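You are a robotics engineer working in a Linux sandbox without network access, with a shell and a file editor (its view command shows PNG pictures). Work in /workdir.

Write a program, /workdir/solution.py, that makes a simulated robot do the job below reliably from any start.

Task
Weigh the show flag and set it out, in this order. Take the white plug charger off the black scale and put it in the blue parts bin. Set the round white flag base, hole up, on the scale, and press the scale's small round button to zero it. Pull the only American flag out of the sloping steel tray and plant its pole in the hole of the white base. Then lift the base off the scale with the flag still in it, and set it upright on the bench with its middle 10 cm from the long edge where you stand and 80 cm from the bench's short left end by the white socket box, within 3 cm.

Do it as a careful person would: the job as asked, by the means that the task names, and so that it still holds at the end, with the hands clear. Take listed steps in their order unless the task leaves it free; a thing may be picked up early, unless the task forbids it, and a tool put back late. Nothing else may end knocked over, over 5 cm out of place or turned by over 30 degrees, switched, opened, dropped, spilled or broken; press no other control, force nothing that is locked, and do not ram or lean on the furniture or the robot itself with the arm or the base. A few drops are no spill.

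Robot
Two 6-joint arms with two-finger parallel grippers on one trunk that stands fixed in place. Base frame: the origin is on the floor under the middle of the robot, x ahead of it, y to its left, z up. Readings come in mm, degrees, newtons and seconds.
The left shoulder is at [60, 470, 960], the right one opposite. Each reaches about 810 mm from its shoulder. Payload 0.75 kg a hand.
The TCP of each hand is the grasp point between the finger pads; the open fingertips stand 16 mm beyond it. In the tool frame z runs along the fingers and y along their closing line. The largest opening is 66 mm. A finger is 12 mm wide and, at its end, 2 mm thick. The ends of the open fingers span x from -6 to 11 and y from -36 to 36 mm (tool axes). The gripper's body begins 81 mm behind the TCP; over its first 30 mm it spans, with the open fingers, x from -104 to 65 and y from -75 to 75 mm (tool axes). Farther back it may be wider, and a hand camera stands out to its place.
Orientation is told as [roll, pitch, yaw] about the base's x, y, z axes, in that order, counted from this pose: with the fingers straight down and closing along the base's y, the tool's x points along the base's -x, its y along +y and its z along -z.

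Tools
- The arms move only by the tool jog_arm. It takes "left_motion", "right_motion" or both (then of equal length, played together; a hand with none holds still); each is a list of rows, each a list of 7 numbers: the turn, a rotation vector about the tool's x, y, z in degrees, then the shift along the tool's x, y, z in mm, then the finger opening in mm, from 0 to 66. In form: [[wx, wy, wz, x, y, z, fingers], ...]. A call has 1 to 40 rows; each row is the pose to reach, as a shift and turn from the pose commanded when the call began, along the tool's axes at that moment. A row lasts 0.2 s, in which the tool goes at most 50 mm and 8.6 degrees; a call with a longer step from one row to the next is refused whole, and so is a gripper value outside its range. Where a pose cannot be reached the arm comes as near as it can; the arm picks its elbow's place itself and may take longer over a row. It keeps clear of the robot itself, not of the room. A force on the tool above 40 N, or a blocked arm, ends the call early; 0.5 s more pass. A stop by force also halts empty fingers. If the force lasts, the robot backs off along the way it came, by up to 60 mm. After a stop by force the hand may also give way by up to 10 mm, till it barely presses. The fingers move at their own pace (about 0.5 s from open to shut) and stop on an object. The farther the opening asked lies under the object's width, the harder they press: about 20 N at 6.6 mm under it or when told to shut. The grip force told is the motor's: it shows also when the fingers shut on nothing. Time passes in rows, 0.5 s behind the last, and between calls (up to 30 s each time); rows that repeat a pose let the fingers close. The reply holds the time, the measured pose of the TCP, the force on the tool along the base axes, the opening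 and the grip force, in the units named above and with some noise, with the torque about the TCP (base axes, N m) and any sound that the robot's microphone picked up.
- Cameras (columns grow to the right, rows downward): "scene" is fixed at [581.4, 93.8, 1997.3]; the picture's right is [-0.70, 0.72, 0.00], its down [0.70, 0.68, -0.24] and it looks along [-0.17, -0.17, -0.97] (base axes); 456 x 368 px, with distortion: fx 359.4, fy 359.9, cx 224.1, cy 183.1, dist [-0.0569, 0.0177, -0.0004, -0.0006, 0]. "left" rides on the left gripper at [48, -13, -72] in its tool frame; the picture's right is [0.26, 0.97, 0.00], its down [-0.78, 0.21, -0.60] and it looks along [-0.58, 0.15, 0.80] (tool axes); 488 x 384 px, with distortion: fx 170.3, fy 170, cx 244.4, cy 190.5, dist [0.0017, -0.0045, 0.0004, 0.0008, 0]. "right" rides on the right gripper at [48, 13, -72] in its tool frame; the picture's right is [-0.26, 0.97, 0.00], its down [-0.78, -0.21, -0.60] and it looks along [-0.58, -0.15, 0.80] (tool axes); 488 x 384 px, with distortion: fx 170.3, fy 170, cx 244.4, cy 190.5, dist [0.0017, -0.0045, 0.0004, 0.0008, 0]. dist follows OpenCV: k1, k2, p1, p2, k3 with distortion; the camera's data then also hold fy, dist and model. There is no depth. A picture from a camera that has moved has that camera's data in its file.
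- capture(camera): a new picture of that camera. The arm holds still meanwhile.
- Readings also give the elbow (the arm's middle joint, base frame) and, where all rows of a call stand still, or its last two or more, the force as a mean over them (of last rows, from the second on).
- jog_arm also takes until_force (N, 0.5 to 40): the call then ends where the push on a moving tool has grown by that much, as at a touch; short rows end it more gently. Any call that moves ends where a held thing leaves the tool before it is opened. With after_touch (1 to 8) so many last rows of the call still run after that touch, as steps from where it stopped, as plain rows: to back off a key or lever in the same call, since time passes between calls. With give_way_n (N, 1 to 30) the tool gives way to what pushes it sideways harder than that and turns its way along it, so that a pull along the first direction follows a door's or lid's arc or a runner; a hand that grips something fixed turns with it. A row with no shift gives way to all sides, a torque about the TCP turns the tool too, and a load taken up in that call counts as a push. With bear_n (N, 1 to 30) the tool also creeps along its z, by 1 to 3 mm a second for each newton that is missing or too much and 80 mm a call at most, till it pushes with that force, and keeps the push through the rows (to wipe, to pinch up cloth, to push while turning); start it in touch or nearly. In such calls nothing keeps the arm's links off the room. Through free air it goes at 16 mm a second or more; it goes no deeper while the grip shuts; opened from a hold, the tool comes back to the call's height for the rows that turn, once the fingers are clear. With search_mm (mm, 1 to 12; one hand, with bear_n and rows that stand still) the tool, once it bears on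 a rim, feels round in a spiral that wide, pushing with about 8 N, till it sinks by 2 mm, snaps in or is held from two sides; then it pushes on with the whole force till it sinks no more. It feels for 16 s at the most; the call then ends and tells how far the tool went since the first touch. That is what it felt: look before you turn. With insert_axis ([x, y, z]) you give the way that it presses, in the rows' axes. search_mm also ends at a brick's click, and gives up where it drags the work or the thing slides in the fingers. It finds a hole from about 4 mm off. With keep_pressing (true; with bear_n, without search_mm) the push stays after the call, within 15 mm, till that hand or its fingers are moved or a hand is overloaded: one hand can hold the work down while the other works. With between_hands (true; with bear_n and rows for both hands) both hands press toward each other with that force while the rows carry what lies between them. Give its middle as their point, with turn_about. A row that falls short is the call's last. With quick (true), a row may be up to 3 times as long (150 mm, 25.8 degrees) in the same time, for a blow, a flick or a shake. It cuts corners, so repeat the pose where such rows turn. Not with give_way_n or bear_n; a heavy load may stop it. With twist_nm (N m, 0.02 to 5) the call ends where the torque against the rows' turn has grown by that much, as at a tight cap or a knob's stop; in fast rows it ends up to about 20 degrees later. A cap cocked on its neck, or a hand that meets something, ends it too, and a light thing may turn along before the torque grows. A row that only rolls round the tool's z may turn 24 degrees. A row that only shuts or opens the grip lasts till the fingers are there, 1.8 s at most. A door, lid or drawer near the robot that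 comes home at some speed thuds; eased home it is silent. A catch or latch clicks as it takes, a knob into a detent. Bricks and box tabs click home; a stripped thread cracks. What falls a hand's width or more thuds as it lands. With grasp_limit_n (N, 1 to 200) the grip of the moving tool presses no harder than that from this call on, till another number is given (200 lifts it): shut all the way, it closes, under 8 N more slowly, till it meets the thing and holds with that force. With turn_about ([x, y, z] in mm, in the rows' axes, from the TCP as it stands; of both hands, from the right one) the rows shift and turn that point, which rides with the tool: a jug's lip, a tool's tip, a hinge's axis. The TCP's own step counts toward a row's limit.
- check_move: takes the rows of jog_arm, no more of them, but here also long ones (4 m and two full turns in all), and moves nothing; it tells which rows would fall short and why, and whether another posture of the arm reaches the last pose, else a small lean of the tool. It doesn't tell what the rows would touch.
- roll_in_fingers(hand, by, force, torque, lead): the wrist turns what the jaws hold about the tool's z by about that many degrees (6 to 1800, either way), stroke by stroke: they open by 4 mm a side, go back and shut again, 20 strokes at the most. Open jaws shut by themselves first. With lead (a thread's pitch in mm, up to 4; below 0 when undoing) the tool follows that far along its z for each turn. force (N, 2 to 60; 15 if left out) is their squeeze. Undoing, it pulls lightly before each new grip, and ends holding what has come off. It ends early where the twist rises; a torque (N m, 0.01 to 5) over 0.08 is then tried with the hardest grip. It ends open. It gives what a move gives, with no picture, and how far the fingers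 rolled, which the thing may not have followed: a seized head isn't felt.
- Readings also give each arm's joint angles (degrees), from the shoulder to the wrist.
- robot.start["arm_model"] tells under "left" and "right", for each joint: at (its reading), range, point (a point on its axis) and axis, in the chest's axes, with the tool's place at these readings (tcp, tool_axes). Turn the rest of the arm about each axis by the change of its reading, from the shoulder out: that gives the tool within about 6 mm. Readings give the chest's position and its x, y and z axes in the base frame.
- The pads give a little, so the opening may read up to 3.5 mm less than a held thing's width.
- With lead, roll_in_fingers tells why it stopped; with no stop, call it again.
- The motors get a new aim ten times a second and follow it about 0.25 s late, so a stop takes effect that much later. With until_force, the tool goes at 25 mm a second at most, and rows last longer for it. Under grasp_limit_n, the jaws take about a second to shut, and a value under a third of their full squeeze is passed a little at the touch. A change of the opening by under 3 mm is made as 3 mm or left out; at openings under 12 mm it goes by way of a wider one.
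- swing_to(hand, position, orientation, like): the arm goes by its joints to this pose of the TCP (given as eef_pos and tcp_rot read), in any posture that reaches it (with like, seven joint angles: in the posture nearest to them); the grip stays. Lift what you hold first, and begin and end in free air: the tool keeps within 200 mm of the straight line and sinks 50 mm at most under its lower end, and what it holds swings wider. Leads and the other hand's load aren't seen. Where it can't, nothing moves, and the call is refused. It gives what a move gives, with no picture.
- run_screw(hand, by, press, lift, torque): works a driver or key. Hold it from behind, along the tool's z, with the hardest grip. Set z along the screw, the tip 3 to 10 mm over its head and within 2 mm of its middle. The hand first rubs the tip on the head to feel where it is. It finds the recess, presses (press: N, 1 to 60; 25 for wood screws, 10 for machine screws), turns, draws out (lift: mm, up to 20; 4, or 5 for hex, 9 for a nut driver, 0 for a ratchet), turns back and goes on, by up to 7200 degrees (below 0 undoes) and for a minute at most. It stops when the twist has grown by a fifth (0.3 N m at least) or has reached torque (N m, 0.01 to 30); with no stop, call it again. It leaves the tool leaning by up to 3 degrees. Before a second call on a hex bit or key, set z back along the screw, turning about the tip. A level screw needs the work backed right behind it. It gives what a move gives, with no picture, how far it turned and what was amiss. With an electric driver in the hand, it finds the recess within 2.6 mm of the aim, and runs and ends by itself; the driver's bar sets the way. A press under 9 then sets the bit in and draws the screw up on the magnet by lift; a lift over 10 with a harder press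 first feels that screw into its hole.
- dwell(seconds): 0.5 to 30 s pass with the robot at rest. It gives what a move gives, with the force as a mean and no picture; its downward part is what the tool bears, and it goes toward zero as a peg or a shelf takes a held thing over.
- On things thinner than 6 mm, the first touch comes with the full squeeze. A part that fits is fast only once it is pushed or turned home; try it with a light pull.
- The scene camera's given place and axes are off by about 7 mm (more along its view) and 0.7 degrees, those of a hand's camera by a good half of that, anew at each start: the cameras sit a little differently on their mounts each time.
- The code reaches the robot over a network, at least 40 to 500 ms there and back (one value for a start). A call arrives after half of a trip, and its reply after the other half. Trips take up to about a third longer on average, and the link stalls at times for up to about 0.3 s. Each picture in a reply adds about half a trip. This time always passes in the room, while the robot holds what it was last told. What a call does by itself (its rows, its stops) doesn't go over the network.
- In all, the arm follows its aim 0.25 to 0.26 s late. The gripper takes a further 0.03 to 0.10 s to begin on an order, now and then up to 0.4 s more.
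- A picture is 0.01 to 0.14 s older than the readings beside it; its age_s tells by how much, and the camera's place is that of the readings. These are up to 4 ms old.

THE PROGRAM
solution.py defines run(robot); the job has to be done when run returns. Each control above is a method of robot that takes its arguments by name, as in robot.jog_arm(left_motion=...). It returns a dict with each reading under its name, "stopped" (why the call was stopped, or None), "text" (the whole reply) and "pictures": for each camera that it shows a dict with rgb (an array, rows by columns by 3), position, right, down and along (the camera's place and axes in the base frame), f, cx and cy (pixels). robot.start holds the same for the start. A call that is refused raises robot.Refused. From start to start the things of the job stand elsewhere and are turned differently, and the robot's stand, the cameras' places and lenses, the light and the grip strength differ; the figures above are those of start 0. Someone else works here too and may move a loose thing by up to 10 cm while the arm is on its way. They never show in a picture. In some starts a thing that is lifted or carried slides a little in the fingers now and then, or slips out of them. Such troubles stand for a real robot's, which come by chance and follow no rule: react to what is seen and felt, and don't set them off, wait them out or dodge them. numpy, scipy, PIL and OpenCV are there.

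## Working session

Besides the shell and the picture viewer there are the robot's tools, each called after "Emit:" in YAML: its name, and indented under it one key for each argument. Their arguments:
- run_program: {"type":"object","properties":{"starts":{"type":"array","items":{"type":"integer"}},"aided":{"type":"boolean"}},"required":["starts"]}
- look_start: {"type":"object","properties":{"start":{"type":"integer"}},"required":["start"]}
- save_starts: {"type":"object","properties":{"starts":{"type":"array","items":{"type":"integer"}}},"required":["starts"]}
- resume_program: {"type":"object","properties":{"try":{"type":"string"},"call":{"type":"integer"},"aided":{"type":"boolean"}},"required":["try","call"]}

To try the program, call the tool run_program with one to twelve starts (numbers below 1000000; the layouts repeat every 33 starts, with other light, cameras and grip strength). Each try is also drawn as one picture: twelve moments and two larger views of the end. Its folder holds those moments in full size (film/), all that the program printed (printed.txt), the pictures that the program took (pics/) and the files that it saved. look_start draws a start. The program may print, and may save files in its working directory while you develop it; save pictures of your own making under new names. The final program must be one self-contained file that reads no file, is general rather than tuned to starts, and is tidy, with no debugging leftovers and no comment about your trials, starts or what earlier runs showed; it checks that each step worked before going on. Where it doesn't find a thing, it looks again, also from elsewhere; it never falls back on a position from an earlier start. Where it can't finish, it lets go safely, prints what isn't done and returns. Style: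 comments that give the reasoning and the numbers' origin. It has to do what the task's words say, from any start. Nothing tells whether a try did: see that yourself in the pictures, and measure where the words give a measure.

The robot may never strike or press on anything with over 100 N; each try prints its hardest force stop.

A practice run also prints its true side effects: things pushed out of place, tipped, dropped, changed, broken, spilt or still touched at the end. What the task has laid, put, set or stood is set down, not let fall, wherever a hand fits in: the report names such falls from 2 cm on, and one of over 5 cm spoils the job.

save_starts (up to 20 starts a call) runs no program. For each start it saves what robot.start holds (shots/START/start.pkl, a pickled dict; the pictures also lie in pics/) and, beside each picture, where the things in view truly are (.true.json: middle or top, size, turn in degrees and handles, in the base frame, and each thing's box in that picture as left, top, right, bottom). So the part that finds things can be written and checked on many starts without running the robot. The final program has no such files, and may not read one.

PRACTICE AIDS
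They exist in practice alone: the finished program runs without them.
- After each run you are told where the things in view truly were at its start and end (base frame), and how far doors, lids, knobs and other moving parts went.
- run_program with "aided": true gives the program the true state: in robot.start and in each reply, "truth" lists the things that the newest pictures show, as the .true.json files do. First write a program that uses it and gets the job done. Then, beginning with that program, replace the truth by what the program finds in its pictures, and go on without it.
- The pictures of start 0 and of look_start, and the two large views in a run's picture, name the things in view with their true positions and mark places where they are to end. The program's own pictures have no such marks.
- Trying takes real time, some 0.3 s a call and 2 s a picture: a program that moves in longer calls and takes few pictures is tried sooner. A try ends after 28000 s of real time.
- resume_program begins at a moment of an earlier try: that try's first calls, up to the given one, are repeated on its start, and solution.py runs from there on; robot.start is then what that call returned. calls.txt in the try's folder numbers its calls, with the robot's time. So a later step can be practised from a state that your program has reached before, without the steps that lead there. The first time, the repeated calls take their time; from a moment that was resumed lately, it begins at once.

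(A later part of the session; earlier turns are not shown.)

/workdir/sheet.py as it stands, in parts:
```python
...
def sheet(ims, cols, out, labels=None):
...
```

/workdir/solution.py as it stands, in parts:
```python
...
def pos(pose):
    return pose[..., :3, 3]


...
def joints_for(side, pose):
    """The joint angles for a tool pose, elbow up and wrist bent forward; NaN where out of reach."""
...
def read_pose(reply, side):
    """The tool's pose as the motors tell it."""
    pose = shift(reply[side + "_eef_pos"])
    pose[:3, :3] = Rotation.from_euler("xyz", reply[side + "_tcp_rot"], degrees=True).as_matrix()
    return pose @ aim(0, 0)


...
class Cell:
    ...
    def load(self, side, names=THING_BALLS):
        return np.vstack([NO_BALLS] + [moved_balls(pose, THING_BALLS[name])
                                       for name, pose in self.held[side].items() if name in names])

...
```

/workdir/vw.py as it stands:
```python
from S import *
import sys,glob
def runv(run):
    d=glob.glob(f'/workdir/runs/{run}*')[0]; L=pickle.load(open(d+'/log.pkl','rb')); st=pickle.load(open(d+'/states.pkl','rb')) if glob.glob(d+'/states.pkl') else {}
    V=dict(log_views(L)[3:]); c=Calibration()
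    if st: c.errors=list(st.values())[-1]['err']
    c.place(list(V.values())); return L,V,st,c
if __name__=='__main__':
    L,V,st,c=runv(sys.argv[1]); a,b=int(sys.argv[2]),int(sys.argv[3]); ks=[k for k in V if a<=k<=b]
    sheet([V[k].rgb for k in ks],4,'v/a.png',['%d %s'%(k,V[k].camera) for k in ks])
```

Emit:
run_program:
  starts: [0,2,3,9]
  aided: true

```text
start 0: the program ran to its end; ended at 632 s after 235 calls; force stops 3, the hardest at 40 N; side effects: flag is still touched; picture: runs/019_start0/film.png
truly, at the start (base frame, mm): plug charger middle [569.0, 220.0, 820.0], turned 90.0 degrees; parts bin middle [487.0, 383.0, 822.0], turned -86.0 degrees; flag desk stand middle [533.0, 37.0, 806.0], turned 59.0 degrees; kitchen scale pan top [597.0, 200.0, 808.0], turned -90.0 degrees; kitchen scale tare button middle [493.0, 145.0, 809.0], slid to -0.0 (shut 0.0, open 2.0); small american flag middle [539.0, -280.0, 1082.0], turned -57.0 degrees; white stand's hole top [533.0, 37.0, 797.0], turned 59.0 degrees; demo bench top [710.0, 160.0, 790.0], turned 90.0 degrees; flag cloth middle [500.0, -328.0, 1110.0], its own corners [[541.0, -286.0, 1093.0], [463.0, -361.0, 1035.0], [428.0, -297.0, 1094.0], [540.0, -310.0, 1191.0]], 41% lying open; locating pin middle [524.0, -418.0, 951.0], turned 90.0 degrees; locating pin middle [524.0, -434.0, 947.0], turned 90.0 degrees; locating pin middle [524.0, -450.0, 943.0], turned 90.0 degrees; locating pin middle [524.0, -466.0, 939.0], turned 90.0 degrees; locating pin middle [524.0, -482.0, 934.0], turned 90.0 degrees; locating pin middle [557.0, -354.0, 968.0], turned 90.0 degrees
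truly, at the end (base frame, mm): plug charger middle [487.0, 389.0, 815.0], turned 105.0 degrees; parts bin middle [487.0, 383.0, 822.0], turned -86.0 degrees; flag desk stand middle [599.0, 196.0, 824.0], turned 4.0 degrees; kitchen scale pan top [597.0, 200.0, 808.0], turned -90.0 degrees; kitchen scale tare button middle [493.0, 145.0, 809.0], slid to -0.0 (shut 0.0, open 2.0); small american flag middle [542.0, -280.0, 1082.0], turned -56.0 degrees; white stand's hole top [599.0, 196.0, 815.0], turned 4.0 degrees; demo bench top [710.0, 160.0, 790.0], turned 90.0 degrees; flag cloth middle [505.0, -329.0, 1112.0], its own corners [[545.0, -286.0, 1093.0], [468.0, -364.0, 1037.0], [431.0, -302.0, 1097.0], [546.0, -310.0, 1192.0]], 41% lying open; locating pin middle [557.0, -354.0, 968.0], turned 90.0 degrees; locating pin middle [524.0, -418.0, 951.0], turned 90.0 degrees; folded cleaning cloth middle [750.0, -270.0, 800.0], turned 90.0 degrees; flag desk stand middle [770.0, -50.0, 806.0], turned 90.0 degrees; degreaser spray middle [410.0, 750.0, 925.0], turned -70.0 degrees; sponge bowl middle [410.0, 575.0, 815.0], turned 90.0 degrees
truly, parts that move: kitchen scale tare button slides from 0 (shut) to 2 (open) mm: -0 at the start, -0 to 2 on the way, -0 at the end; degreaser spray trigger turns from 0 (shut) to 20 (open) degrees: -0 at the start, -0 to -0 on the way, -0 at the end; turntable plate turns from 0 (shut) to 360 (open) degrees: 0.3 at the start, 0.3 to 0.3 on the way, 0.3 at the end
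Trying again: the scale is not to be seen.
== [125] survey {'scale': [573, 202, 790], 'charger': [563, 213, 808], 'base': [527, 39, 790], 'bin': [482, 387, 790], 'pole': [532, -245, 947]}
== [145] charger_to_bin {'scale': [573, 202, 790], 'base': [527, 39, 790], 'bin': [482, 387, 790], 'pole': [532, -245, 947]}
   [165] STOP stopped in row 9 (left hand): the held thing left the tool; the commanded pose is now the measured one
Trying again: left arm: stopped in row 9 (left hand): the held thing left the tool; the commanded pose is now the measured one.
Trying again: the base has been moved.
== [197] base_to_scale {'scale': [573, 201, 790], 'bin': [482, 387, 790], 'pole': [532, -245, 947], 'base': [594, 199, 807]}
   [203] heard: click
pressed 8 [ 0.74 -0.1  -6.81] [-14.7, 11.0, 12.4]
width 28.0
== [209] zero_scale {'scale': [574, 202, 790], 'bin': [482, 387, 790], 'pole': [532, -245, 947], 'base': [595, 200, 807]}
   [222] STOP stopped in row 14 (right hand): the force on the tool passed its limit at 40 N (the readings are from after th
   [224] STOP stopped in row 5 (right hand): the force on the tool passed its limit at 40 N (the readings are from after the
   [226] STOP stopped in row 23 (right hand): the force on the tool passed its limit at 40 N (the readings are from after th
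Trying again: right arm: stopped in row 23 (right hand): the force on the tool passed its limit at 40 N (the readings are from after the stop); the commanded pose is now the measured one.
Trying again: no hand can get a look at [ 535. -255.  860.].
Trying again: no hand can get a look at [ 535. -255.  860.].
Trying again: no hand can get a look at [ 535. -255.  860.].
Traceback (most recent call last):
  File "solution.py", line 1917, in run
    try: _run(p)
         ~~~~^^^
  File "solution.py", line 1897, in run
    persist(job, step); _mark(job, step.__name__)
    ~~~~~~~^^^^^^^^^^^
  File "solution.py", line 1869, in persist
    return step()
  File "solution.py", line 1828, in plant_flag
    self.pull_flag()
    ~~~~~~~~~~~~~~^^
  File "solution.py", line 1611, in pull_flag
    sideways = self.look_at(["right"], pos(self.flag @ shift(70 * UP)), 70, (45, 60, 75), 20, [pos(backed(tool, 99))])
  File "solution.py", line 1281, in look_at
    raise Setback(f"no hand can get a look at {np.round(target)}")
<run_path>.Setback: no hand can get a look at [ 535. -255.  860.]
calls 235 pics 67 cpu 28

start 2: the program ran to its end; ended at 674 s after 296 calls; force stops 0; side effects: none; picture: runs/019_start2/film.png
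truly, at the start (base frame, mm): plug charger middle [446.0, 120.0, 820.0], turned 90.0 degrees; parts bin middle [390.0, 308.0, 822.0], turned 102.0 degrees; flag desk stand middle [622.0, -69.0, 806.0], turned 126.0 degrees; kitchen scale pan top [474.0, 100.0, 808.0], turned -90.0 degrees; kitchen scale tare button middle [370.0, 45.0, 809.0], slid to -0.0 (shut 0.0, open 2.0); small american flag middle [539.0, -380.0, 1082.0], turned -57.0 degrees; white stand's hole top [622.0, -69.0, 797.0], turned 126.0 degrees; demo bench top [710.0, 60.0, 790.0], turned 90.0 degrees; flag cloth middle [500.0, -428.0, 1110.0], its own corners [[541.0, -386.0, 1093.0], [463.0, -461.0, 1035.0], [428.0, -397.0, 1094.0], [540.0, -410.0, 1191.0]], 41% lying open; degreaser spray middle [410.0, 650.0, 925.0], turned -70.0 degrees; sponge bowl middle [410.0, 475.0, 815.0], turned 90.0 degrees; washer middle [361.0, 324.0, 795.0], turned -168.0 degrees; nut middle [405.0, 334.0, 798.0], turned -168.0 degrees; bolt middle [393.0, 293.0, 803.0], turned -168.0 degrees
truly, at the end (base frame, mm): plug charger middle [387.0, 322.0, 814.0], turned 100.0 degrees; parts bin middle [390.0, 308.0, 822.0], turned 102.0 degrees; flag desk stand middle [423.0, -53.0, 806.0], turned -163.0 degrees; kitchen scale pan top [474.0, 100.0, 808.0], turned -90.0 degrees; kitchen scale tare button middle [370.0, 45.0, 809.0], slid to -0.0 (shut 0.0, open 2.0); small american flag middle [428.0, -54.0, 937.0], turned 131.0 degrees; white stand's hole top [423.0, -53.0, 797.0], turned -163.0 degrees; demo bench top [710.0, 60.0, 790.0], turned 90.0 degrees; degreaser spray middle [410.0, 650.0, 925.0], turned -70.0 degrees; sponge bowl middle [410.0, 475.0, 815.0], turned 90.0 degrees
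truly, parts that move: kitchen scale tare button slides from 0 (shut) to 2 (open) mm: -0 at the start, -0 to 2 on the way, -0 at the end; degreaser spray trigger turns from 0 (shut) to 20 (open) degrees: -0 at the start, -0 to -0 on the way, -0 at the end; turntable plate turns from 0 (shut) to 360 (open) degrees: 0.3 at the start, 0.3 to 0.3 on the way, 0.3 at the end
== [61] survey {'scale': [456, 98, 790], 'charger': [446, 108, 808], 'base': [621, -71, 790], 'bin': [390, 307, 790], 'pole': [537, -347, 947]}
== [78] charger_to_bin {'scale': [456, 98, 790], 'base': [621, -71, 790], 'bin': [390, 308, 790], 'pole': [537, -347, 947]}
== [102] base_to_scale {'scale': [455, 99, 790], 'bin': [390, 308, 790], 'pole': [537, -347, 947], 'base': [477, 102, 806]}
   [120] heard: click
pressed 8 [ 4.83 -6.67 -5.7 ] [1.4, -4.1, 15.3]
Trying again: the scale's display cannot be read.
   [151] heard: click
pressed 8 [ 1.75 -2.05 -5.65] [5.5, -6.5, 13.6]
Trying again: the scale's display cannot be read.
   [179] heard: click
pressed 8 [ 4.85 -4.73 -5.51] [0.9, -1.5, 14.6]
Trying again: the scale's display cannot be read.
   [210] heard: click
pressed 8 [ 0.02  0.35 -5.92] [3.6, -4.3, 12.6]
width 28.0
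== [213] zero_scale {'scale': [456, 98, 790], 'bin': [390, 308, 790], 'pole': [537, -347, 947], 'base': [478, 100, 806]}
foot -2.2579269738696577
   sight [-1.27  2.62  0.  ] [1.23 0.79 0.01] [-2.9  -1.69] [-0.13 -0.66]
   aim 8 [ 0.57 11.12]
   aim 4 [0.98 4.67]
   aim 3 [1.73 1.35]
   aim 6 [1.73 1.51]
   aim 3 [1.52 4.62]
   down [3.52 1.3 ]
   sight [0.76 0.81 0.  ] [-0.52 -0.27  0.  ] [0.79 1.31] [0.19 0.24]
   aim 8 [ 0.88 10.55]
   aim 4 [0.09 2.13]
   aim 3 [ 1.12 -0.54]
   aim 6 [1.38 6.93]
   aim 3 [1.4  5.29]
   down [2.94 2.74]
   sight [0.78 1.22 0.  ] [-0.04  0.26  0.  ] [-1.79  1.81] [-0.18 -0.14]
   aim 8 [0.64 6.14]
   aim 4 [0.45 2.45]
   aim 3 [0.26 2.99]
   down [ 0.49 -5.96]
   deep [  0.64 -19.86]
   stands 2 [-0.06  2.52  0.02] [ 0.05 -2.34]
== [266] plant_flag {'scale': [456, 98, 790], 'bin': [390, 308, 790], 'base': [480, 104, 806], 'pole': [480, 104, 813]}
goal miss [-2.69 -1.44 -2.98]
   stands 1 [0.   0.02 0.  ] [-0.   -0.32]
== [296] set_out {'scale': [456, 98, 790], 'bin': [390, 308, 790], 'base': [430, -55, 787], 'pole': [430, -55, 794]}
calls 296 pics 81 cpu 20

start 3: the program ran to its end; ended at 759 s after 315 calls; force stops 0; side effects: none; picture: runs/019_start3/film.png
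truly, at the start (base frame, mm): plug charger middle [480.0, 198.0, 820.0], turned 90.0 degrees; parts bin middle [419.0, 328.0, 822.0], turned -92.0 degrees; flag desk stand middle [586.0, -91.0, 806.0], turned 7.0 degrees; kitchen scale pan top [508.0, 178.0, 808.0], turned -90.0 degrees; kitchen scale tare button middle [404.0, 123.0, 809.0], slid to -0.0 (shut 0.0, open 2.0); small american flag middle [539.0, -380.0, 1082.0], turned -57.0 degrees; white stand's hole top [586.0, -91.0, 797.0], turned 7.0 degrees; demo bench top [710.0, 60.0, 790.0], turned 90.0 degrees; flag cloth middle [500.0, -428.0, 1110.0], its own corners [[541.0, -386.0, 1093.0], [463.0, -461.0, 1035.0], [428.0, -397.0, 1094.0], [540.0, -410.0, 1191.0]], 41% lying open; locating pin middle [524.0, -518.0, 951.0], turned 90.0 degrees; locating pin middle [524.0, -534.0, 947.0], turned 90.0 degrees; locating pin middle [524.0, -550.0, 943.0], turned 90.0 degrees; locating pin middle [524.0, -566.0, 939.0], turned 90.0 degrees; degreaser spray middle [410.0, 650.0, 925.0], turned -70.0 degrees; locating pin middle [524.0, -582.0, 934.0], turned 90.0 degrees; sponge bowl middle [410.0, 475.0, 815.0], turned 90.0 degrees
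truly, at the end (base frame, mm): plug charger middle [419.0, 326.0, 807.0], turned 93.0 degrees; parts bin middle [419.0, 328.0, 822.0], turned -91.0 degrees; flag desk stand middle [509.0, 177.0, 824.0], turned 32.0 degrees; kitchen scale pan top [508.0, 178.0, 808.0], turned -90.0 degrees; kitchen scale tare button middle [404.0, 123.0, 809.0], slid to -0.0 (shut 0.0, open 2.0); small american flag middle [559.0, 16.0, 804.0], turned -136.0 degrees; white stand's hole top [509.0, 177.0, 815.0], turned 32.0 degrees; demo bench top [710.0, 60.0, 790.0], turned 90.0 degrees; kitchen scale middle [490.0, 178.0, 799.0], turned -90.0 degrees; flag cloth middle [607.0, 4.0, 817.0], its own corners [[564.0, 4.0, 807.0], [625.0, 89.0, 839.0], [570.0, 44.0, 795.0], [612.0, -85.0, 800.0]], 46% lying open; bolt middle [415.0, 344.0, 803.0], turned -2.0 degrees; locating pin middle [752.0, 97.0, 845.0], turned 90.0 degrees; locating pin middle [752.0, 79.0, 845.0], turned 90.0 degrees; locating pin middle [752.0, 61.0, 845.0], turned 90.0 degrees; locating pin middle [752.0, 43.0, 845.0], turned 90.0 degrees; sponge bowl middle [410.0, 475.0, 815.0], turned 90.0 degrees
truly, parts that move: kitchen scale tare button slides from 0 (shut) to 2 (open) mm: -0 at the start, -0 to 2 on the way, -0 at the end; degreaser spray trigger turns from 0 (shut) to 20 (open) degrees: -0 at the start, -0 to -0 on the way, -0 at the end; turntable plate turns from 0 (shut) to 360 (open) degrees: 0.3 at the start, 0.3 to 0.3 on the way, 0.3 at the end
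== [64] survey {'scale': [488, 185, 790], 'charger': [477, 195, 808], 'base': [588, -83, 790], 'bin': [414, 336, 790], 'pole': [536, -340, 947]}
== [82] charger_to_bin {'scale': [488, 185, 790], 'base': [588, -83, 790], 'bin': [414, 335, 790], 'pole': [536, -340, 947]}
== [131] base_to_scale {'scale': [487, 185, 790], 'bin': [414, 335, 790], 'pole': [536, -340, 947], 'base': [505, 181, 805]}
   [136] heard: click
pressed 8 [ 0.75 -1.04 -5.31] [2.0, -1.0, 12.5]
width 28.5
== [139] zero_scale {'scale': [488, 186, 790], 'bin': [414, 335, 790], 'pole': [536, -340, 947], 'base': [505, 183, 805]}
foot 0.03618765395679446
Trying again: the pole does not go into the hole.
   sight [-10.55  -8.06   0.  ] [ 1.88 -0.04  0.  ] [2.83 0.63] [-0.11 -0.56]
   aim 8 [3.18 2.35]
   aim 4 [1.53 2.84]
   aim 3 [1.35 2.45]
   aim 6 [0.38 6.46]
   aim 3 [0.52 4.2 ]
   down [ 0.78 -8.31]
   deep [  2.59 -19.52]
   stands 0 [0. 0. 0.] [0. 0.]
Trying again: the flag does not stand in the base.
Trying again: the right arm finds no free way to [494. 231. 926.].
Trying again: the right arm finds no free way to [494. 231. 926.].
Traceback (most recent call last):
  File "solution.py", line 1917, in run
    try: _run(p)
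         ~~~~^^^
  File "solution.py", line 1897, in run
    persist(job, step); _mark(job, step.__name__)
    ~~~~~~~^^^^^^^^^^^
  File "solution.py", line 1869, in persist
    return step()
  File "solution.py", line 1828, in plant_flag
    self.pull_flag()
    ~~~~~~~~~~~~~~^^
  File "solution.py", line 1612, in pull_flag
    socket = self.grip_pole("right", tool, sideways, (SOCKET_DEPTH + 6, CLOTH_START - 15), 15)
  File "solution.py", line 1593, in grip_pole
    self.travel(side, backed(tool, HOVER))
    ~~~~~~~~~~~^^^^^^^^^^^^^^^^^^^^^^^^^^^
  File "solution.py", line 1229, in travel
    raise Setback(f"the {side} arm finds no free way to {pos(pose).round()}")
<run_path>.Setback: the right arm finds no free way to [494. 231. 926.]
calls 315 pics 76 cpu 22

start 9: the program ran to its end; ended at 803 s after 364 calls; force stops 0; side effects: none; picture: runs/019_start9/film.png
truly, at the start (base frame, mm): plug charger middle [572.0, -180.0, 820.0], turned 90.0 degrees; parts bin middle [494.0, -21.0, 822.0], turned -59.0 degrees; flag desk stand middle [606.0, -423.0, 806.0], turned -68.0 degrees; kitchen scale pan top [600.0, -200.0, 808.0], turned -90.0 degrees; kitchen scale tare button middle [496.0, -255.0, 809.0], slid to -0.0 (shut 0.0, open 2.0); small american flag middle [539.0, -680.0, 1082.0], turned -57.0 degrees; white stand's hole top [606.0, -423.0, 797.0], turned -68.0 degrees; demo bench top [710.0, -240.0, 790.0], turned 90.0 degrees; degreaser spray middle [410.0, 350.0, 925.0], turned -70.0 degrees; lid middle [400.0, 670.0, 818.0], turned 100.0 degrees; display turntable plug middle [605.0, 379.0, 880.0], turned 0.0 degrees
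truly, at the end (base frame, mm): plug charger middle [489.0, -15.0, 815.0], turned 111.0 degrees; parts bin middle [495.0, -16.0, 822.0], turned -55.0 degrees; flag desk stand middle [575.0, -147.0, 824.0], turned -54.0 degrees; kitchen scale pan top [600.0, -200.0, 808.0], turned -90.0 degrees; kitchen scale tare button middle [496.0, -255.0, 809.0], slid to -0.0 (shut 0.0, open 2.0); small american flag middle [472.0, -187.0, 811.0], turned 146.0 degrees; white stand's hole top [575.0, -147.0, 815.0], turned -54.0 degrees; demo bench top [710.0, -240.0, 790.0], turned 90.0 degrees; kitchen scale middle [582.0, -200.0, 799.0], turned -90.0 degrees; nut middle [490.0, -55.0, 798.0], turned 44.0 degrees; flag cloth middle [382.0, -213.0, 794.0], its own corners [[466.0, -197.0, 806.0], [334.0, -136.0, 790.0], [297.0, -222.0, 815.0], [428.0, -290.0, 795.0]], 97% lying open; locating pin middle [752.0, -203.0, 845.0], turned 90.0 degrees; locating pin middle [752.0, -221.0, 845.0], turned 90.0 degrees; locating pin middle [752.0, -239.0, 845.0], turned 90.0 degrees; locating pin middle [752.0, -257.0, 845.0], turned 90.0 degrees; pin block middle [770.0, -230.0, 803.0], turned 90.0 degrees
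truly, parts that move: kitchen scale tare button slides from 0 (shut) to 2 (open) mm: -0 at the start, -0 to 2 on the way, -0 at the end; turntable plate turns from 0 (shut) to 360 (open) degrees: 0.4 at the start, 0.4 to 0.4 on the way, 0.4 at the end; degreaser spray trigger turns from 0 (shut) to 20 (open) degrees: -0 at the start, -0 to -0 on the way, -0 at the end
.24 2.14]
   down [2.37 1.63]
   sight [0.46 1.23 0.  ] [ 0.7  -0.82 -0.  ] [ 0.13 -0.58] [0.15 0.04]
   aim 8 [1.47 6.29]
   aim 4 [0.83 4.7 ]
   aim 3 [0.68 2.51]
   down [2.67 2.01]
   sight [ 3.25 -1.63  0.  ] [-1.64  1.29 -0.03] [ 0.49 -0.19] [-0.18 -0.5 ]
   aim 8 [1.12 7.02]
   aim 4 [1.49 4.24]
   aim 3 [0.5  2.55]
   down [1.79 2.24]
   sight [-0.04  1.8   0.  ] [-0.15  0.51  0.  ] [ 0.65 -0.12] [0.22 0.11]
   aim 8 [1.19 6.48]
   aim 4 [2.43 6.92]
   aim 3 [0.17 1.61]
   down [ 0.99 -5.24]
   deep [  2.69 -15.1 ]
Trying again: the pole does not go into the hole.
   sight [0.43 1.16 0.  ] [-3.28  1.8   0.11] [ 1.84 14.59] [-0.18  0.42]
   aim 8 [ 2.82 17.31]
   aim 4 [ 3.68 17.07]
   aim 3 [ 4.32 16.76]
   aim 6 [ 4.84 16.81]
   aim 3 [ 4.81 16.46]
   down [ 6.61 16.23]
   sight [-3.17 -1.63  0.  ] [0.59 1.23 0.02] [-12.97  -3.13] [ 0.3  -0.51]
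   aim 8 [ 3.75 13.24]
   aim 4 [ 3.27 12.03]
   aim 3 [ 3.17 11.82]
   aim 6 [ 0.63 12.4 ]
   aim 3 [ 4.17 11.62]
   down [ 6.21 11.12]
   sight [-2.55  1.69  0.  ] [ 2.47 -2.03 -0.03] [-8.8   2.02] [ 0.58 -0.69]
   aim 8 [3.49 8.84]
   aim 4 [2.42 8.45]
   aim 3 [2.78 8.42]
   aim 6 [2.06 8.42]
   aim 3 [1.76 8.32]
   down [4.24 8.28]
   sight [-3.68 -2.47  0.  ] [-1.99  3.25  0.18] [-4.2   6.27] [ 0.89 -0.3 ]
   aim 8 [ 3.18 13.11]
   aim 4 [ 3.87 12.77]
   aim 3 [ 3.84 12.34]
   aim 6 [ 2.96 12.11]
   aim 3 [ 2.91 11.92]
   down [ 3.78 11.31]
Trying again: the pole does not go into the hole.
   sight [-4.01  2.67  0.  ] [ 0.63 -2.49  0.03] [-17.05  -7.81] [0.51 0.27]
   aim 8 [ 3.4  -4.48]
   aim 4 [ 5.12 -1.49]
   aim 3 [ 3.8  -1.12]
   aim 6 [1.   7.06]
   aim 3 [ 3.07 -5.09]
   down [ 2.72 -8.8 ]
   deep [  1.2  -20.04]
Trying again: the flag does not stand in the base.
Trying again: the flag's pole is not to be seen.
Traceback (most recent call last):
  File "solution.py", line 1917, in run
    try: _run(p)
         ~~~~^^^
  File "solution.py", line 1897, in run
    persist(job, step); _mark(job, step.__name__)
    ~~~~~~~^^^^^^^^^^^
  File "solution.py", line 1869, in persist
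    return step()
  File "solution.py", line 1828, in plant_flag
    self.pull_flag()
    ~~~~~~~~~~~~~~^^
  File "solution.py", line 1612, in pull_flag
    socket = self.grip_pole("right", tool, sideways, (SOCKET_DEPTH + 6, CLOTH_START - 15), 15)
  File "solution.py", line 1596, in grip_pole
    raise Setback("the flag's pole is not to be seen")
<run_path>.Setback: the flag's pole is not to be seen
calls 364 pics 100 cpu 19
```

View /workdir/runs/019_start3/film.png

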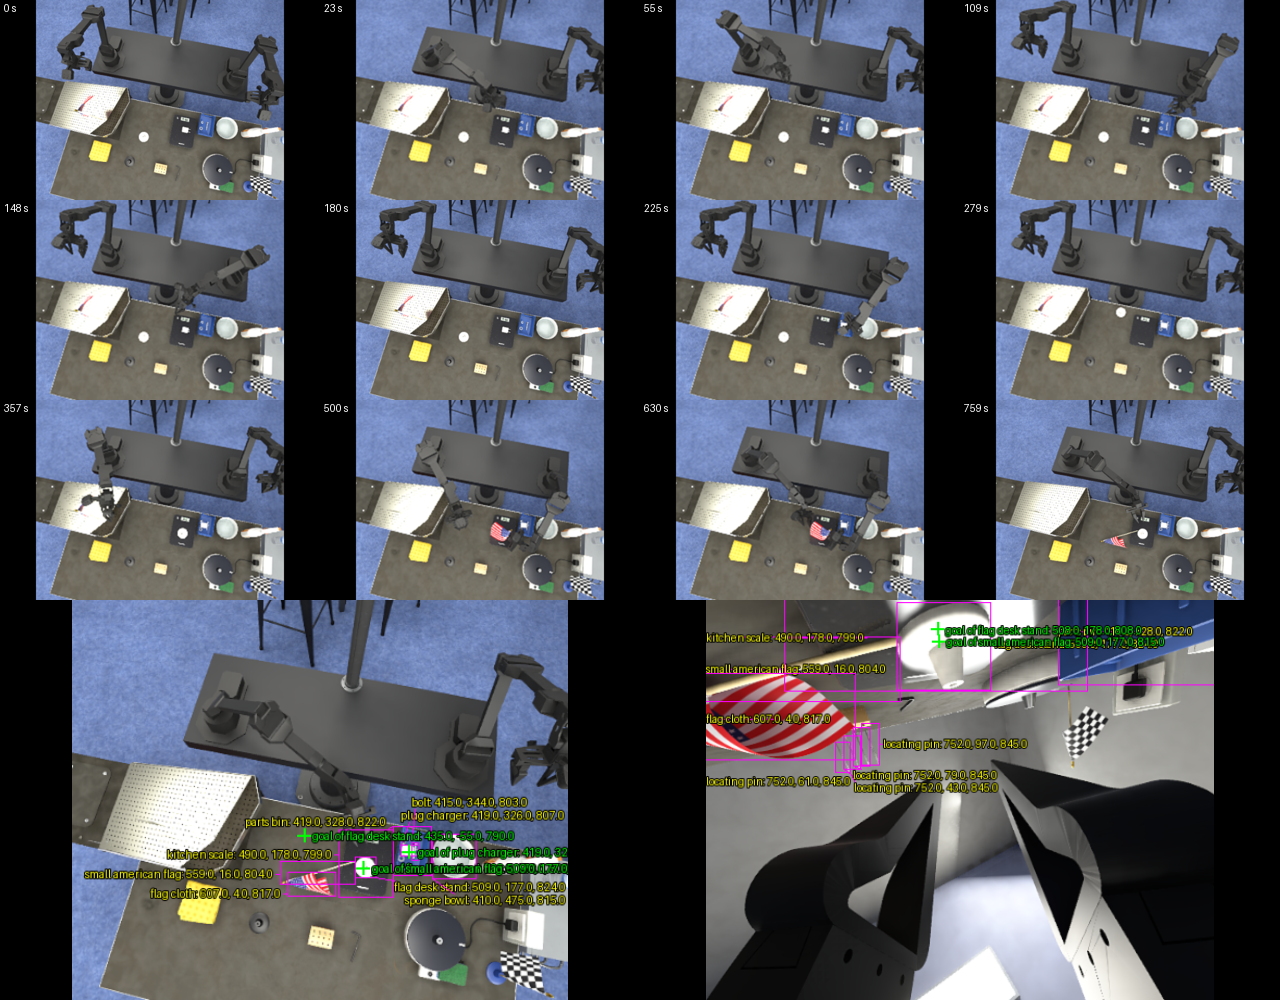

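```bash
cd /workdir; head -c 5000 runs/019_start9/printed.txt; ls runs/019_start3 runs/019_start3/film; cat sheet.py
```

```text
== [61] survey {'scale': [578, -196, 790], 'charger': [568, -186, 808], 'base': [603, -420, 790], 'bin': [488, -16, 790], 'pole': [532, -643, 947]}
== [82] charger_to_bin {'scale': [578, -196, 790], 'base': [603, -420, 790], 'bin': [488, -16, 790], 'pole': [532, -643, 947]}
== [104] base_to_scale {'scale': [577, -196, 790], 'bin': [488, -16, 790], 'pole': [532, -643, 947], 'base': [598, -194, 807]}
   [113] heard: click
pressed 8 [ 1.53  0.77 -4.94] [-2.0, -0.9, 12.7]
Trying again: the scale's display cannot be read.
   [139] heard: click
pressed 8 [ 1.    0.36 -4.75] [3.4, 1.2, 10.9]
Trying again: the scale's display cannot be read.
   [167] heard: click
pressed 8 [ 1.84  0.12 -4.65] [3.5, 2.1, 14.8]
Trying again: the scale's display cannot be read.
   [194] heard: click
pressed 8 [-0.02  0.35 -4.75] [2.7, 0.8, 13.9]
width 26.0
== [206] zero_scale {'scale': [578, -196, 790], 'bin': [488, -16, 790], 'pole': [532, -643, 947], 'base': [598, -195, 807]}
foot 1.5238733681854209
   sight [-1.15  0.61  0.  ] [ 1.15  1.04 -0.  ] [ 1.02 -0.61] [0.68 0.04]
   aim 8 [1.43 5.95]
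   aim 4 [0.31 3.31]
   aim 3 [0.24 2.14]
   down [2.37 1.63]
   sight [0.46 1.23 0.  ] [ 0.7  -0.82 -0.  ] [ 0.13 -0.58] [0.15 0.04]
   aim 8 [1.47 6.29]
   aim 4 [0.83 4.7 ]
   aim 3 [0.68 2.51]
   down [2.67 2.01]
   sight [ 3.25 -1.63  0.  ] [-1.64  1.29 -0.03] [ 0.49 -0.19] [-0.18 -0.5 ]
   aim 8 [1.12 7.02]
   aim 4 [1.49 4.24]
   aim 3 [0.5  2.55]
   down [1.79 2.24]
   sight [-0.04  1.8   0.  ] [-0.15  0.51  0.  ] [ 0.65 -0.12] [0.22 0.11]
   aim 8 [1.19 6.48]
   aim 4 [2.43 6.92]
   aim 3 [0.17 1.61]
   down [ 0.99 -5.24]
   deep [  2.69 -15.1 ]
Trying again: the pole does not go into the hole.
   sight [0.43 1.16 0.  ] [-3.28  1.8   0.11] [ 1.84 14.59] [-0.18  0.42]
   aim 8 [ 2.82 17.31]
   aim 4 [ 3.68 17.07]
   aim 3 [ 4.32 16.76]
   aim 6 [ 4.84 16.81]
   aim 3 [ 4.81 16.46]
   down [ 6.61 16.23]
   sight [-3.17 -1.63  0.  ] [0.59 1.23 0.02] [-12.97  -3.13] [ 0.3  -0.51]
   aim 8 [ 3.75 13.24]
   aim 4 [ 3.27 12.03]
   aim 3 [ 3.17 11.82]
   aim 6 [ 0.63 12.4 ]
   aim 3 [ 4.17 11.62]
   down [ 6.21 11.12]
   sight [-2.55  1.69  0.  ] [ 2.47 -2.03 -0.03] [-8.8   2.02] [ 0.58 -0.69]
   aim 8 [3.49 8.84]
   aim 4 [2.42 8.45]
   aim 3 [2.78 8.42]
   aim 6 [2.06 8.42]
   aim 3 [1.76 8.32]
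   down [4.24 8.28]
   sight [-3.68 -2.47  0.  ] [-1.99  3.25  0.18] [-4.2   6.27] [ 0.89 -0.3 ]
   aim 8 [ 3.18 13.11]
   aim 4 [ 3.87 12.77]
   aim 3 [ 3.84 12.34]
   aim 6 [ 2.96 12.11]
   aim 3 [ 2.91 11.92]
   down [ 3.78 11.31]
Trying again: the pole does not go into the hole.
   sight [-4.01  2.67  0.  ] [ 0.63 -2.49  0.03] [-17.05  -7.81] [0.51 0.27]
   aim 8 [ 3.4  -4.48]
   aim 4 [ 5.12 -1.49]
   aim 3 [ 3.8  -1.12]
   aim 6 [1.   7.06]
   aim 3 [ 3.07 -5.09]
   down [ 2.72 -8.8 ]
   deep [  1.2  -20.04]
Trying again: the flag does not stand in the base.
Trying again: the flag's pole is not to be seen.
Traceback (most recent call last):
  File "solution.py", line 1917, in run
    try: _run(p)
         ~~~~^^^
  File "solution.py", line 1897, in run
    persist(job, step); _mark(job, step.__name__)
    ~~~~~~~^^^^^^^^^^^
  File "solution.py", line 1869, in persist
    return step()
  File "solution.py", line 1828, in plant_flag
    self.pull_flag()
    ~~~~~~~~~~~~~~^^
  File "solution.py", line 1612, in pull_flag
    socket = self.grip_pole("right", tool, sideways, (SOCKET_DEPTH + 6, CLOTH_START - 15), 15)
  File "solution.py", line 1596, in grip_pole
    raise Setback("the flag's pole is not to be seen")
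<run_path>.Setback: the flag's pole is not to be seen
calls 364 pics 100 cpu 19
runs/019_start3:
calls.txt
film
film.png
log.pkl
pics
printed.txt
solution.py
states.pkl

runs/019_start3/film:
00_0s.png
01_23s.png
02_55s.png
03_109s.png
04_148s.png
05_180s.png
06_225s.png
07_279s.png
08_357s.png
09_500s.png
10_630s.png
11_759s.png
import pickle, sys, cv2, numpy as np
def sheet(ims, cols, out, labels=None):
    h=max(i.shape[0] for i in ims); w=max(i.shape[1] for i in ims)
    rows=(len(ims)+cols-1)//cols
    S=np.zeros((rows*h,cols*w,3),np.uint8)
    for k,im in enumerate(ims):
        im=im.copy()
        if im.ndim==2: im=np.dstack([im]*3)
        if labels: cv2.putText(im,str(labels[k]),(4,16),0,0.55,(255,255,0),2)
        S[k//cols*h:k//cols*h+im.shape[0],k%cols*w:k%cols*w+im.shape[1]]=im
    cv2.imwrite(out,S[...,::-1])
if __name__=='__main__':
    cam=sys.argv[1]; ss=[int(a) for a in sys.argv[3:]]
    sheet([pickle.load(open(f'shots/{s}/start.pkl','rb'))['pictures'][cam]['rgb'] for s in ss],4,sys.argv[2],ss)
```

```bash
cd /workdir && export OMP_NUM_THREADS=1 && python - <<'E'
from vw import *
L,V,st,c=runv('019_start3')
print([(k,V[k].camera[0]) for k in V if k>139])
ks=[k for k in V if k>139]
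sel=ks[:12]
sheet([V[k].rgb for k in sel],4,'v/a.png',['%d %s'%(k,V[k].camera) for k in sel])
E
```

```text
[(143, 'r'), (147, 'r'), (154, 'r'), (160, 'r'), (163, 'l'), (174, 'l'), (180, 'l'), (181, 'r'), (189, 'r'), (192, 'l'), (193, 'r'), (201, 'r'), (204, 'l'), (205, 'r'), (213, 'r'), (215, 'r'), (219, 'l'), (220, 'r'), (227, 'r'), (230, 'l'), (231, 'r'), (239, 'r'), (241, 'r'), (247, 'l'), (251, 'l'), (252, 'r'), (259, 'r'), (262, 'l'), (263, 'r'), (271, 'r'), (274, 'l'), (275, 'r'), (283, 'r'), (286, 'l'), (287, 'r'), (298, 'l'), (299, 'r'), (304, 'r'), (309, 'r'), (314, 'r')]
```

View /workdir/v/a.png

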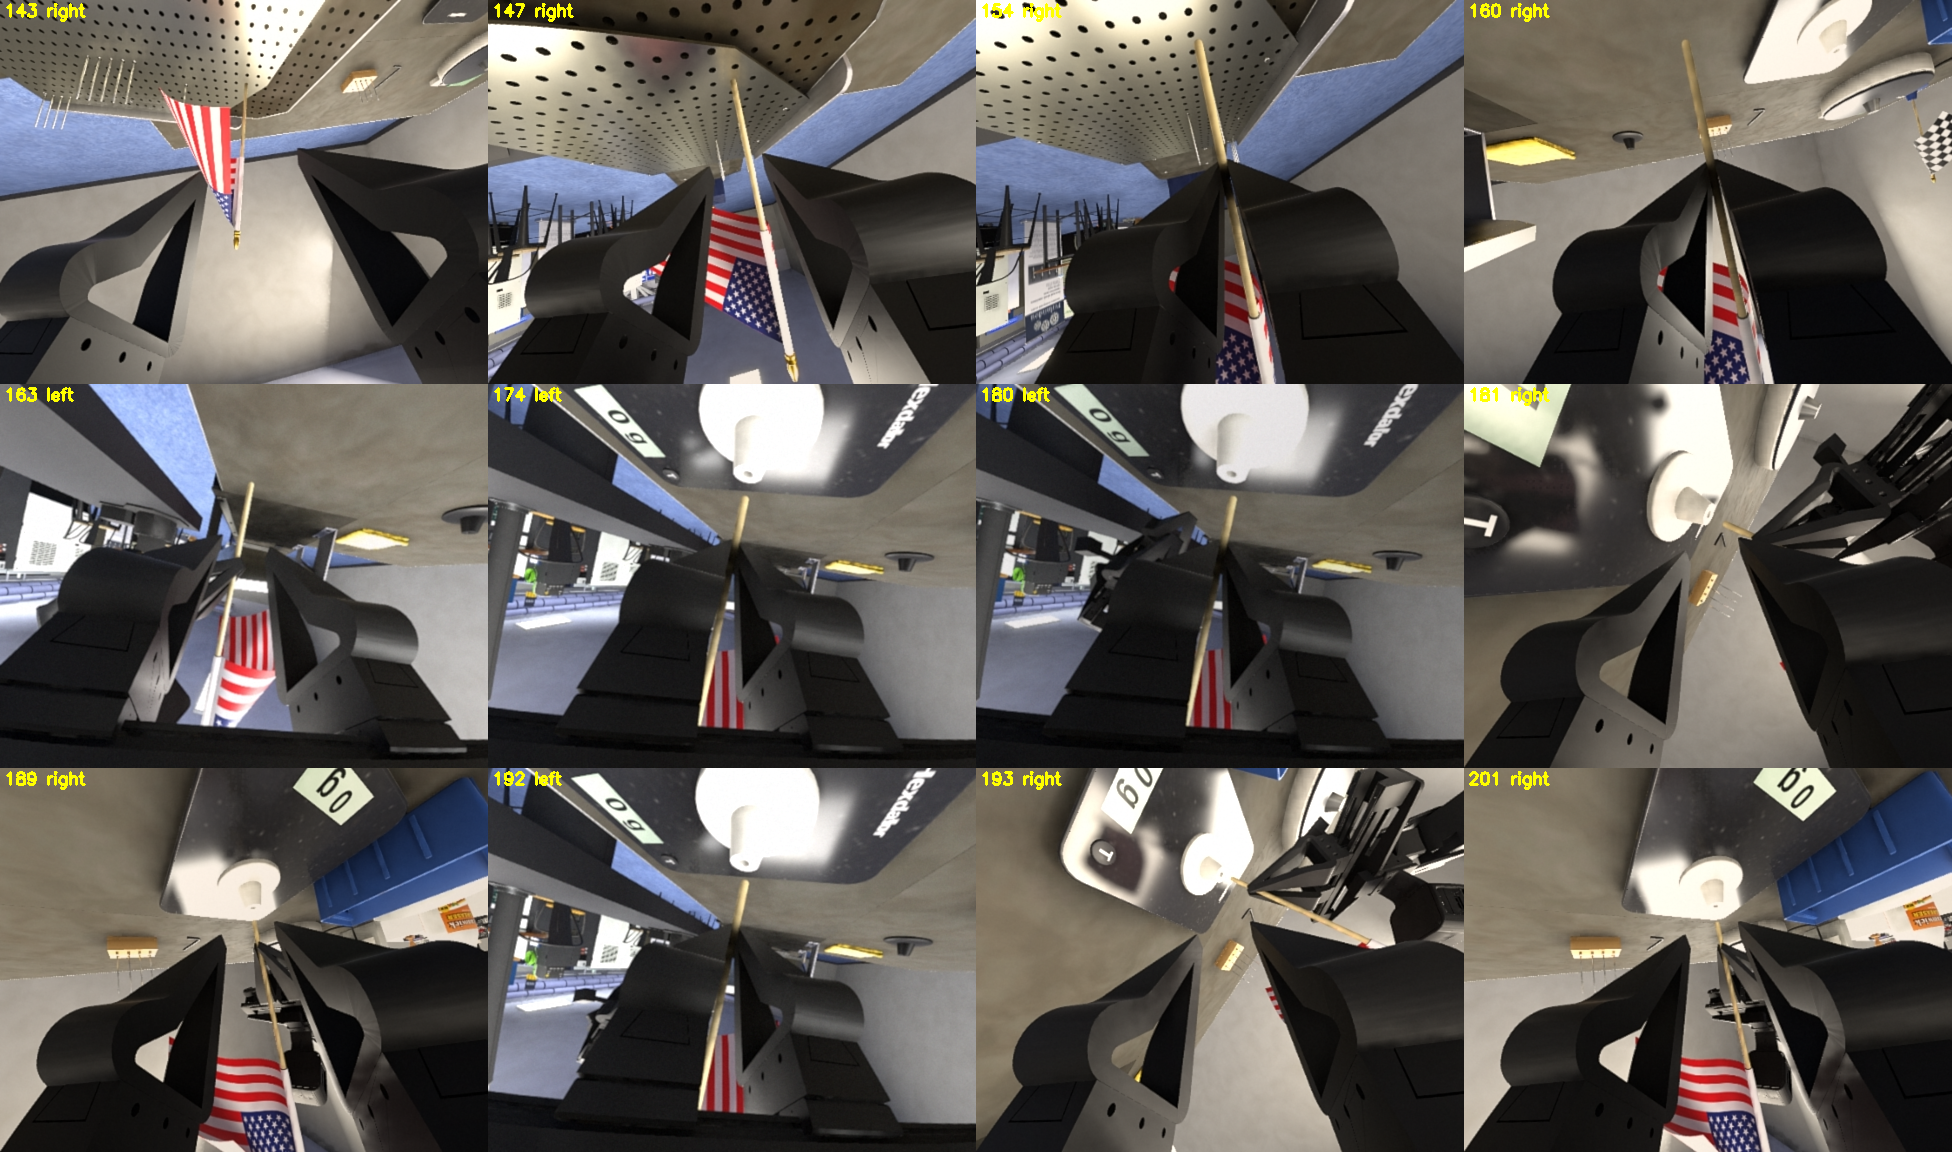

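```bash
cd /workdir && export OMP_NUM_THREADS=1 && ls runs; grep -l "0.001" runs/*/solution.py; python - <<'E'
from S import *
import glob
for d in sorted(glob.glob('runs/01[3-7]*')):
    s=open(d+'/solution.py').read()
    if '0.001 * (-1)' not in s: continue
    L=pickle.load(open(d+'/log.pkl','rb'))
    p0=None
    for i,(n,k,r) in enumerate(L):
        if 'right_eef_pos' not in r: continue
        P=read_pose(r,'right'); q=joints_for('right',P)
        if i==3: p0=pos(P); q0=q
        if p0 is not None: print(i,n[:3],len(k.get('right_motion',[])),round(r['t'],1),pos(P)-p0,q-q0, np.array(r['right_ft_force']))
E
```

```text
002_start1
004_start0
005_start1
006_start1
007_start1
008_start0
008_start2
009_start2
010_start0
010_start11
010_start2
010_start20
010_start23
010_start9
011_start1
012_start1
013_start1
014_start1
015_start1
016_start1
017_start1
018_start1
019_start0
019_start2
019_start3
019_start9
runs/017_start1/solution.py
3 jog 1 411.6 [0. 0. 0.] [0. 0. 0. 0. 0. 0.] [-3.2 -5.8 -0.7]
4 jog 1 412.4 [0.  0.2 0.3] [ 0.01  0.04 -0.13  0.07  0.07 -0.09] [-3.4 -5.2 -2.1]
5 jog 1 413.2 [0.  0.2 0.5] [ 0.02 -0.01 -0.03 -0.12 -0.01  0.08] [-3.  -4.4 -0.7]
6 jog 1 414.0 [0.  0.3 0.6] [ 0.03  0.01 -0.09 -0.09  0.02  0.05] [-2.1 -4.1 -0.8]
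7 jog 1 414.7 [0.3 0.9 2.2] [ 0.02  0.05 -0.42  0.07  0.11  0.01] [-11.1 -20.2  -1.3]
8 jog 1 415.7 [0.3 1.  2.4] [ 0.    0.01 -0.37  0.15 -0.   -0.06] [-4.8 -7.6 -1.3]
9 jog 1 416.4 [0.3 1.  2.5] [ 0.02  0.05 -0.48  0.13  0.13 -0.01] [-3.1 -6.9 -0.9]
10 jog 1 417.2 [0.3 1.1 2.6] [ 0.03  0.07 -0.54  0.16  0.16 -0.05] [-3.2 -6.6  0.1]
11 jog 1 418.0 [0.3 1.1 2.5] [ 0.02  0.07 -0.51  0.16  0.12  0.02] [ 7.3 11.9  2.2]
12 jog 1 418.8 [0.2 1.1 2.3] [ 0.01  0.01 -0.36  0.15 -0.02  0.01] [-3.4 -6.   0. ]
13 jog 5 420.4 [0.2 1.2 2.4] [ 0.04  0.08 -0.52  0.15  0.13  0.04] [-3.4 -6.   1. ]
14 jog 5 421.9 [0.2 1.3 2.5] [ 0.04  0.1  -0.57  0.17  0.16  0.  ] [-2.5 -5.4  0.5]
15 jog 5 423.5 [0.1 1.3 2.4] [ 0.03  0.04 -0.44  0.17  0.03 -0.02] [4.4 7.9 1.1]
16 jog 5 425.1 [0.  1.2 2.1] [ 0.06  0.08 -0.45  0.07  0.12  0.08] [3.1 6.5 0.8]
17 jog 5 426.7 [-0.1  1.3  2.2] [ 0.07  0.08 -0.48  0.08  0.15  0.07] [-4.2 -9.  -1.2]
18 jog 5 428.2 [0.  1.3 2.3] [ 0.04  0.03 -0.4   0.15  0.01  0.02] [-1.8 -3.1 -0.3]
19 jog 5 429.8 [0.  1.4 2.5] [ 0.04  0.05 -0.47  0.19  0.05 -0.04] [ -4.8 -10.1  -2.3]
20 jog 5 431.4 [-0.1  1.3  2.7] [ 0.07  0.06 -0.53  0.14  0.2  -0.01] [-3.2 -5.6 -1. ]
21 jog 5 433.0 [0.  1.3 2.8] [ 0.04  0.01 -0.45  0.21  0.06 -0.07] [-2.8 -4.8 -0.8]
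22 jog 5 434.6 [-0.1  1.2  2.6] [ 0.07  0.04 -0.47  0.11  0.17  0.03] [ 6.8 12.4  1.6]
23 jog 3 435.7 [-0.1  1.2  2.5] [ 0.07  0.04 -0.46  0.1   0.16  0.04] [-1.  -1.3  1.3]
24 jog 3 436.9 [-0.1  1.2  2.4] [ 0.05 -0.   -0.35  0.12  0.03 -0.01] [-0.6 -0.3  1. ]
25 jog 3 438.1 [0.  1.2 2.4] [ 0.04  0.01 -0.38  0.13  0.03 -0.03] [-0.9 -1.1  1. ]
26 jog 3 439.3 [0.2 1.1 1.4] [ 0.    0.1  -0.41  0.24  0.01 -0.1 ] [ 7.7 13.9  2.1]
27 jog 3 440.4 [0.1 1.  1.1] [ 0.03  0.14 -0.42  0.13  0.11  0.01] [ 7.7 11.7  2.1]
28 jog 3 441.6 [0.1 1.  1. ] [ 0.03  0.14 -0.41  0.12  0.1   0.02] [-1.5 -1.9 -0.1]
29 jog 3 442.8 [0.1 1.  1.1] [ 0.03  0.14 -0.42  0.13  0.11  0.01] [-3.3 -7.3 -1.7]
30 jog 3 444.0 [0.1 1.1 1.2] [ 0.01  0.09 -0.36  0.2  -0.01 -0.04] [-2.2 -4.5 -0.2]
31 jog 3 445.2 [0.1 1.1 1.3] [ 0.01  0.09 -0.37  0.21 -0.   -0.06] [-0.2 -1.   0.1]
32 jog 3 446.3 [0.1 1.1 1.2] [ 0.01  0.09 -0.36  0.2  -0.01 -0.04] [ 0.   0.3 -0.5]
33 jog 1 447.1 [0.1 1.1 1.2] [ 0.01  0.09 -0.36  0.2  -0.01 -0.04] [-0.8  0.5 -0.4]
34 jog 1 447.9 [0.2 1.1 1.2] [ 0.    0.11 -0.39  0.21 -0.01 -0.07] [-0.5  0.5  0.2]
35 jog 1 448.7 [0.2 1.1 1.2] [ 0.    0.11 -0.39  0.21 -0.01 -0.07] [0.1 0.3 0.4]
36 jog 1 449.4 [0.2 1.1 1.2] [ 0.    0.11 -0.39  0.21 -0.01 -0.07] [-0.4  0.8  0.5]
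37 jog 1 450.2 [0.2 1.1 1.2] [ 0.    0.11 -0.39  0.21 -0.01 -0.07] [-1.1 -0.3  0.1]
38 jog 1 451.0 [0.2 1.1 1.2] [ 0.    0.11 -0.39  0.21 -0.01 -0.07] [-0.2  0.4 -0.1]
39 jog 1 451.8 [0.2 1.1 1.2] [ 0.    0.11 -0.39  0.21 -0.01 -0.07] [-0.7 -0.3  0.4]
40 jog 1 452.6 [0.2 1.1 1.2] [ 0.    0.11 -0.39  0.21 -0.01 -0.07] [-0.4 -0.3  0.3]
41 jog 1 453.3 [0.2 1.1 1.2] [ 0.    0.11 -0.39  0.21 -0.01 -0.07] [-0.1  0.6  0. ]
42 jog 1 454.1 [0.2 1.1 1.2] [ 0.    0.11 -0.39  0.21 -0.01 -0.07] [-0.7 -0.6  0.5]
43 jog 1 454.9 [0.3 1.1 1.2] [-0.01  0.12 -0.42  0.23 -0.01 -0.09] [-2.4 -4.7 -1.3]
44 jog 1 455.7 [0.3 1.1 1.3] [-0.01  0.12 -0.43  0.24  0.   -0.11] [-2.9 -4.6 -0.4]
45 jog 1 456.5 [0.3 1.1 1.3] [-0.01  0.12 -0.43  0.24  0.   -0.11] [-3.2 -4.8 -1.6]
46 jog 1 457.2 [0.3 1.1 1.4] [-0.01  0.11 -0.44  0.25  0.01 -0.12] [ -6.8 -12.3  -0.9]
47 jog 1 458.0 [0.3 1.1 1.4] [-0.01  0.11 -0.44  0.25  0.01 -0.12] [ 4.8 10.4  0.9]
48 jog 1 458.8 [0.1 0.6 0.5] [ 0.01  0.07 -0.17 -0.   -0.03  0.19] [ 7.8 15.5  2.4]
49 jog 1 459.6 [0.  0.5 0.4] [ 0.02  0.04 -0.1  -0.05 -0.03  0.19] [-2.6 -2.8 -0.9]
50 jog 1 460.3 [0.1 0.6 0.5] [-0.01  0.01 -0.07  0.03 -0.15  0.12] [-2.1 -2.8 -1.5]
51 jog 1 461.1 [0.1 0.6 0.5] [-0.01  0.01 -0.07  0.03 -0.15  0.12] [-0.6  0.2 -0.4]
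52 jog 1 461.9 [0.1 0.6 0.5] [-0.01  0.01 -0.07  0.03 -0.15  0.12] [0.1 0.3 0.7]
53 swi 0 462.6 [0.1 0.6 0.6] [-0.01  0.01 -0.08  0.04 -0.14  0.1 ] [-2.7 -6.5 -0.5]
54 swi 0 463.4 [0.1 0.6 0.7] [ 0.01  0.06 -0.19  0.02 -0.01  0.15] [-2.6 -5.3 -0.8]
55 swi 0 464.2 [0.1 0.7 0.7] [ 0.02  0.08 -0.24  0.04  0.01  0.13] [-2.9 -5.5 -1.1]
56 swi 0 465.0 [0.1 0.7 0.8] [ 0.02  0.08 -0.25  0.05  0.02  0.12] [-3.2 -4.7 -1.3]
57 swi 0 465.8 [0.1 0.7 0.9] [ 0.02  0.07 -0.26  0.06  0.03  0.1 ] [-2.4 -4.  -1.4]
58 swi 0 466.6 [0.  0.7 0.8] [ 0.03  0.06 -0.22  0.03  0.02  0.14] [ 8.6 14.5  1.8]
59 swi 0 467.3 [0.  0.6 0.5] [-0.   -0.   -0.04  0.01 -0.15  0.14] [-3.9 -7.1 -0.3]
60 swi 0 468.1 [0.  0.7 0.6] [ 0.    0.02 -0.1   0.04 -0.12  0.11] [-0.6 -0.1 -1.1]
61 swi 0 468.9 [0.  0.7 0.6] [ 0.    0.02 -0.1   0.04 -0.12  0.11] [-2.4 -6.8 -0.8]
62 swi 0 469.7 [0.  0.7 0.7] [ 0.03  0.07 -0.21  0.02  0.01  0.16] [-1.3 -0.7 -0.5]
```

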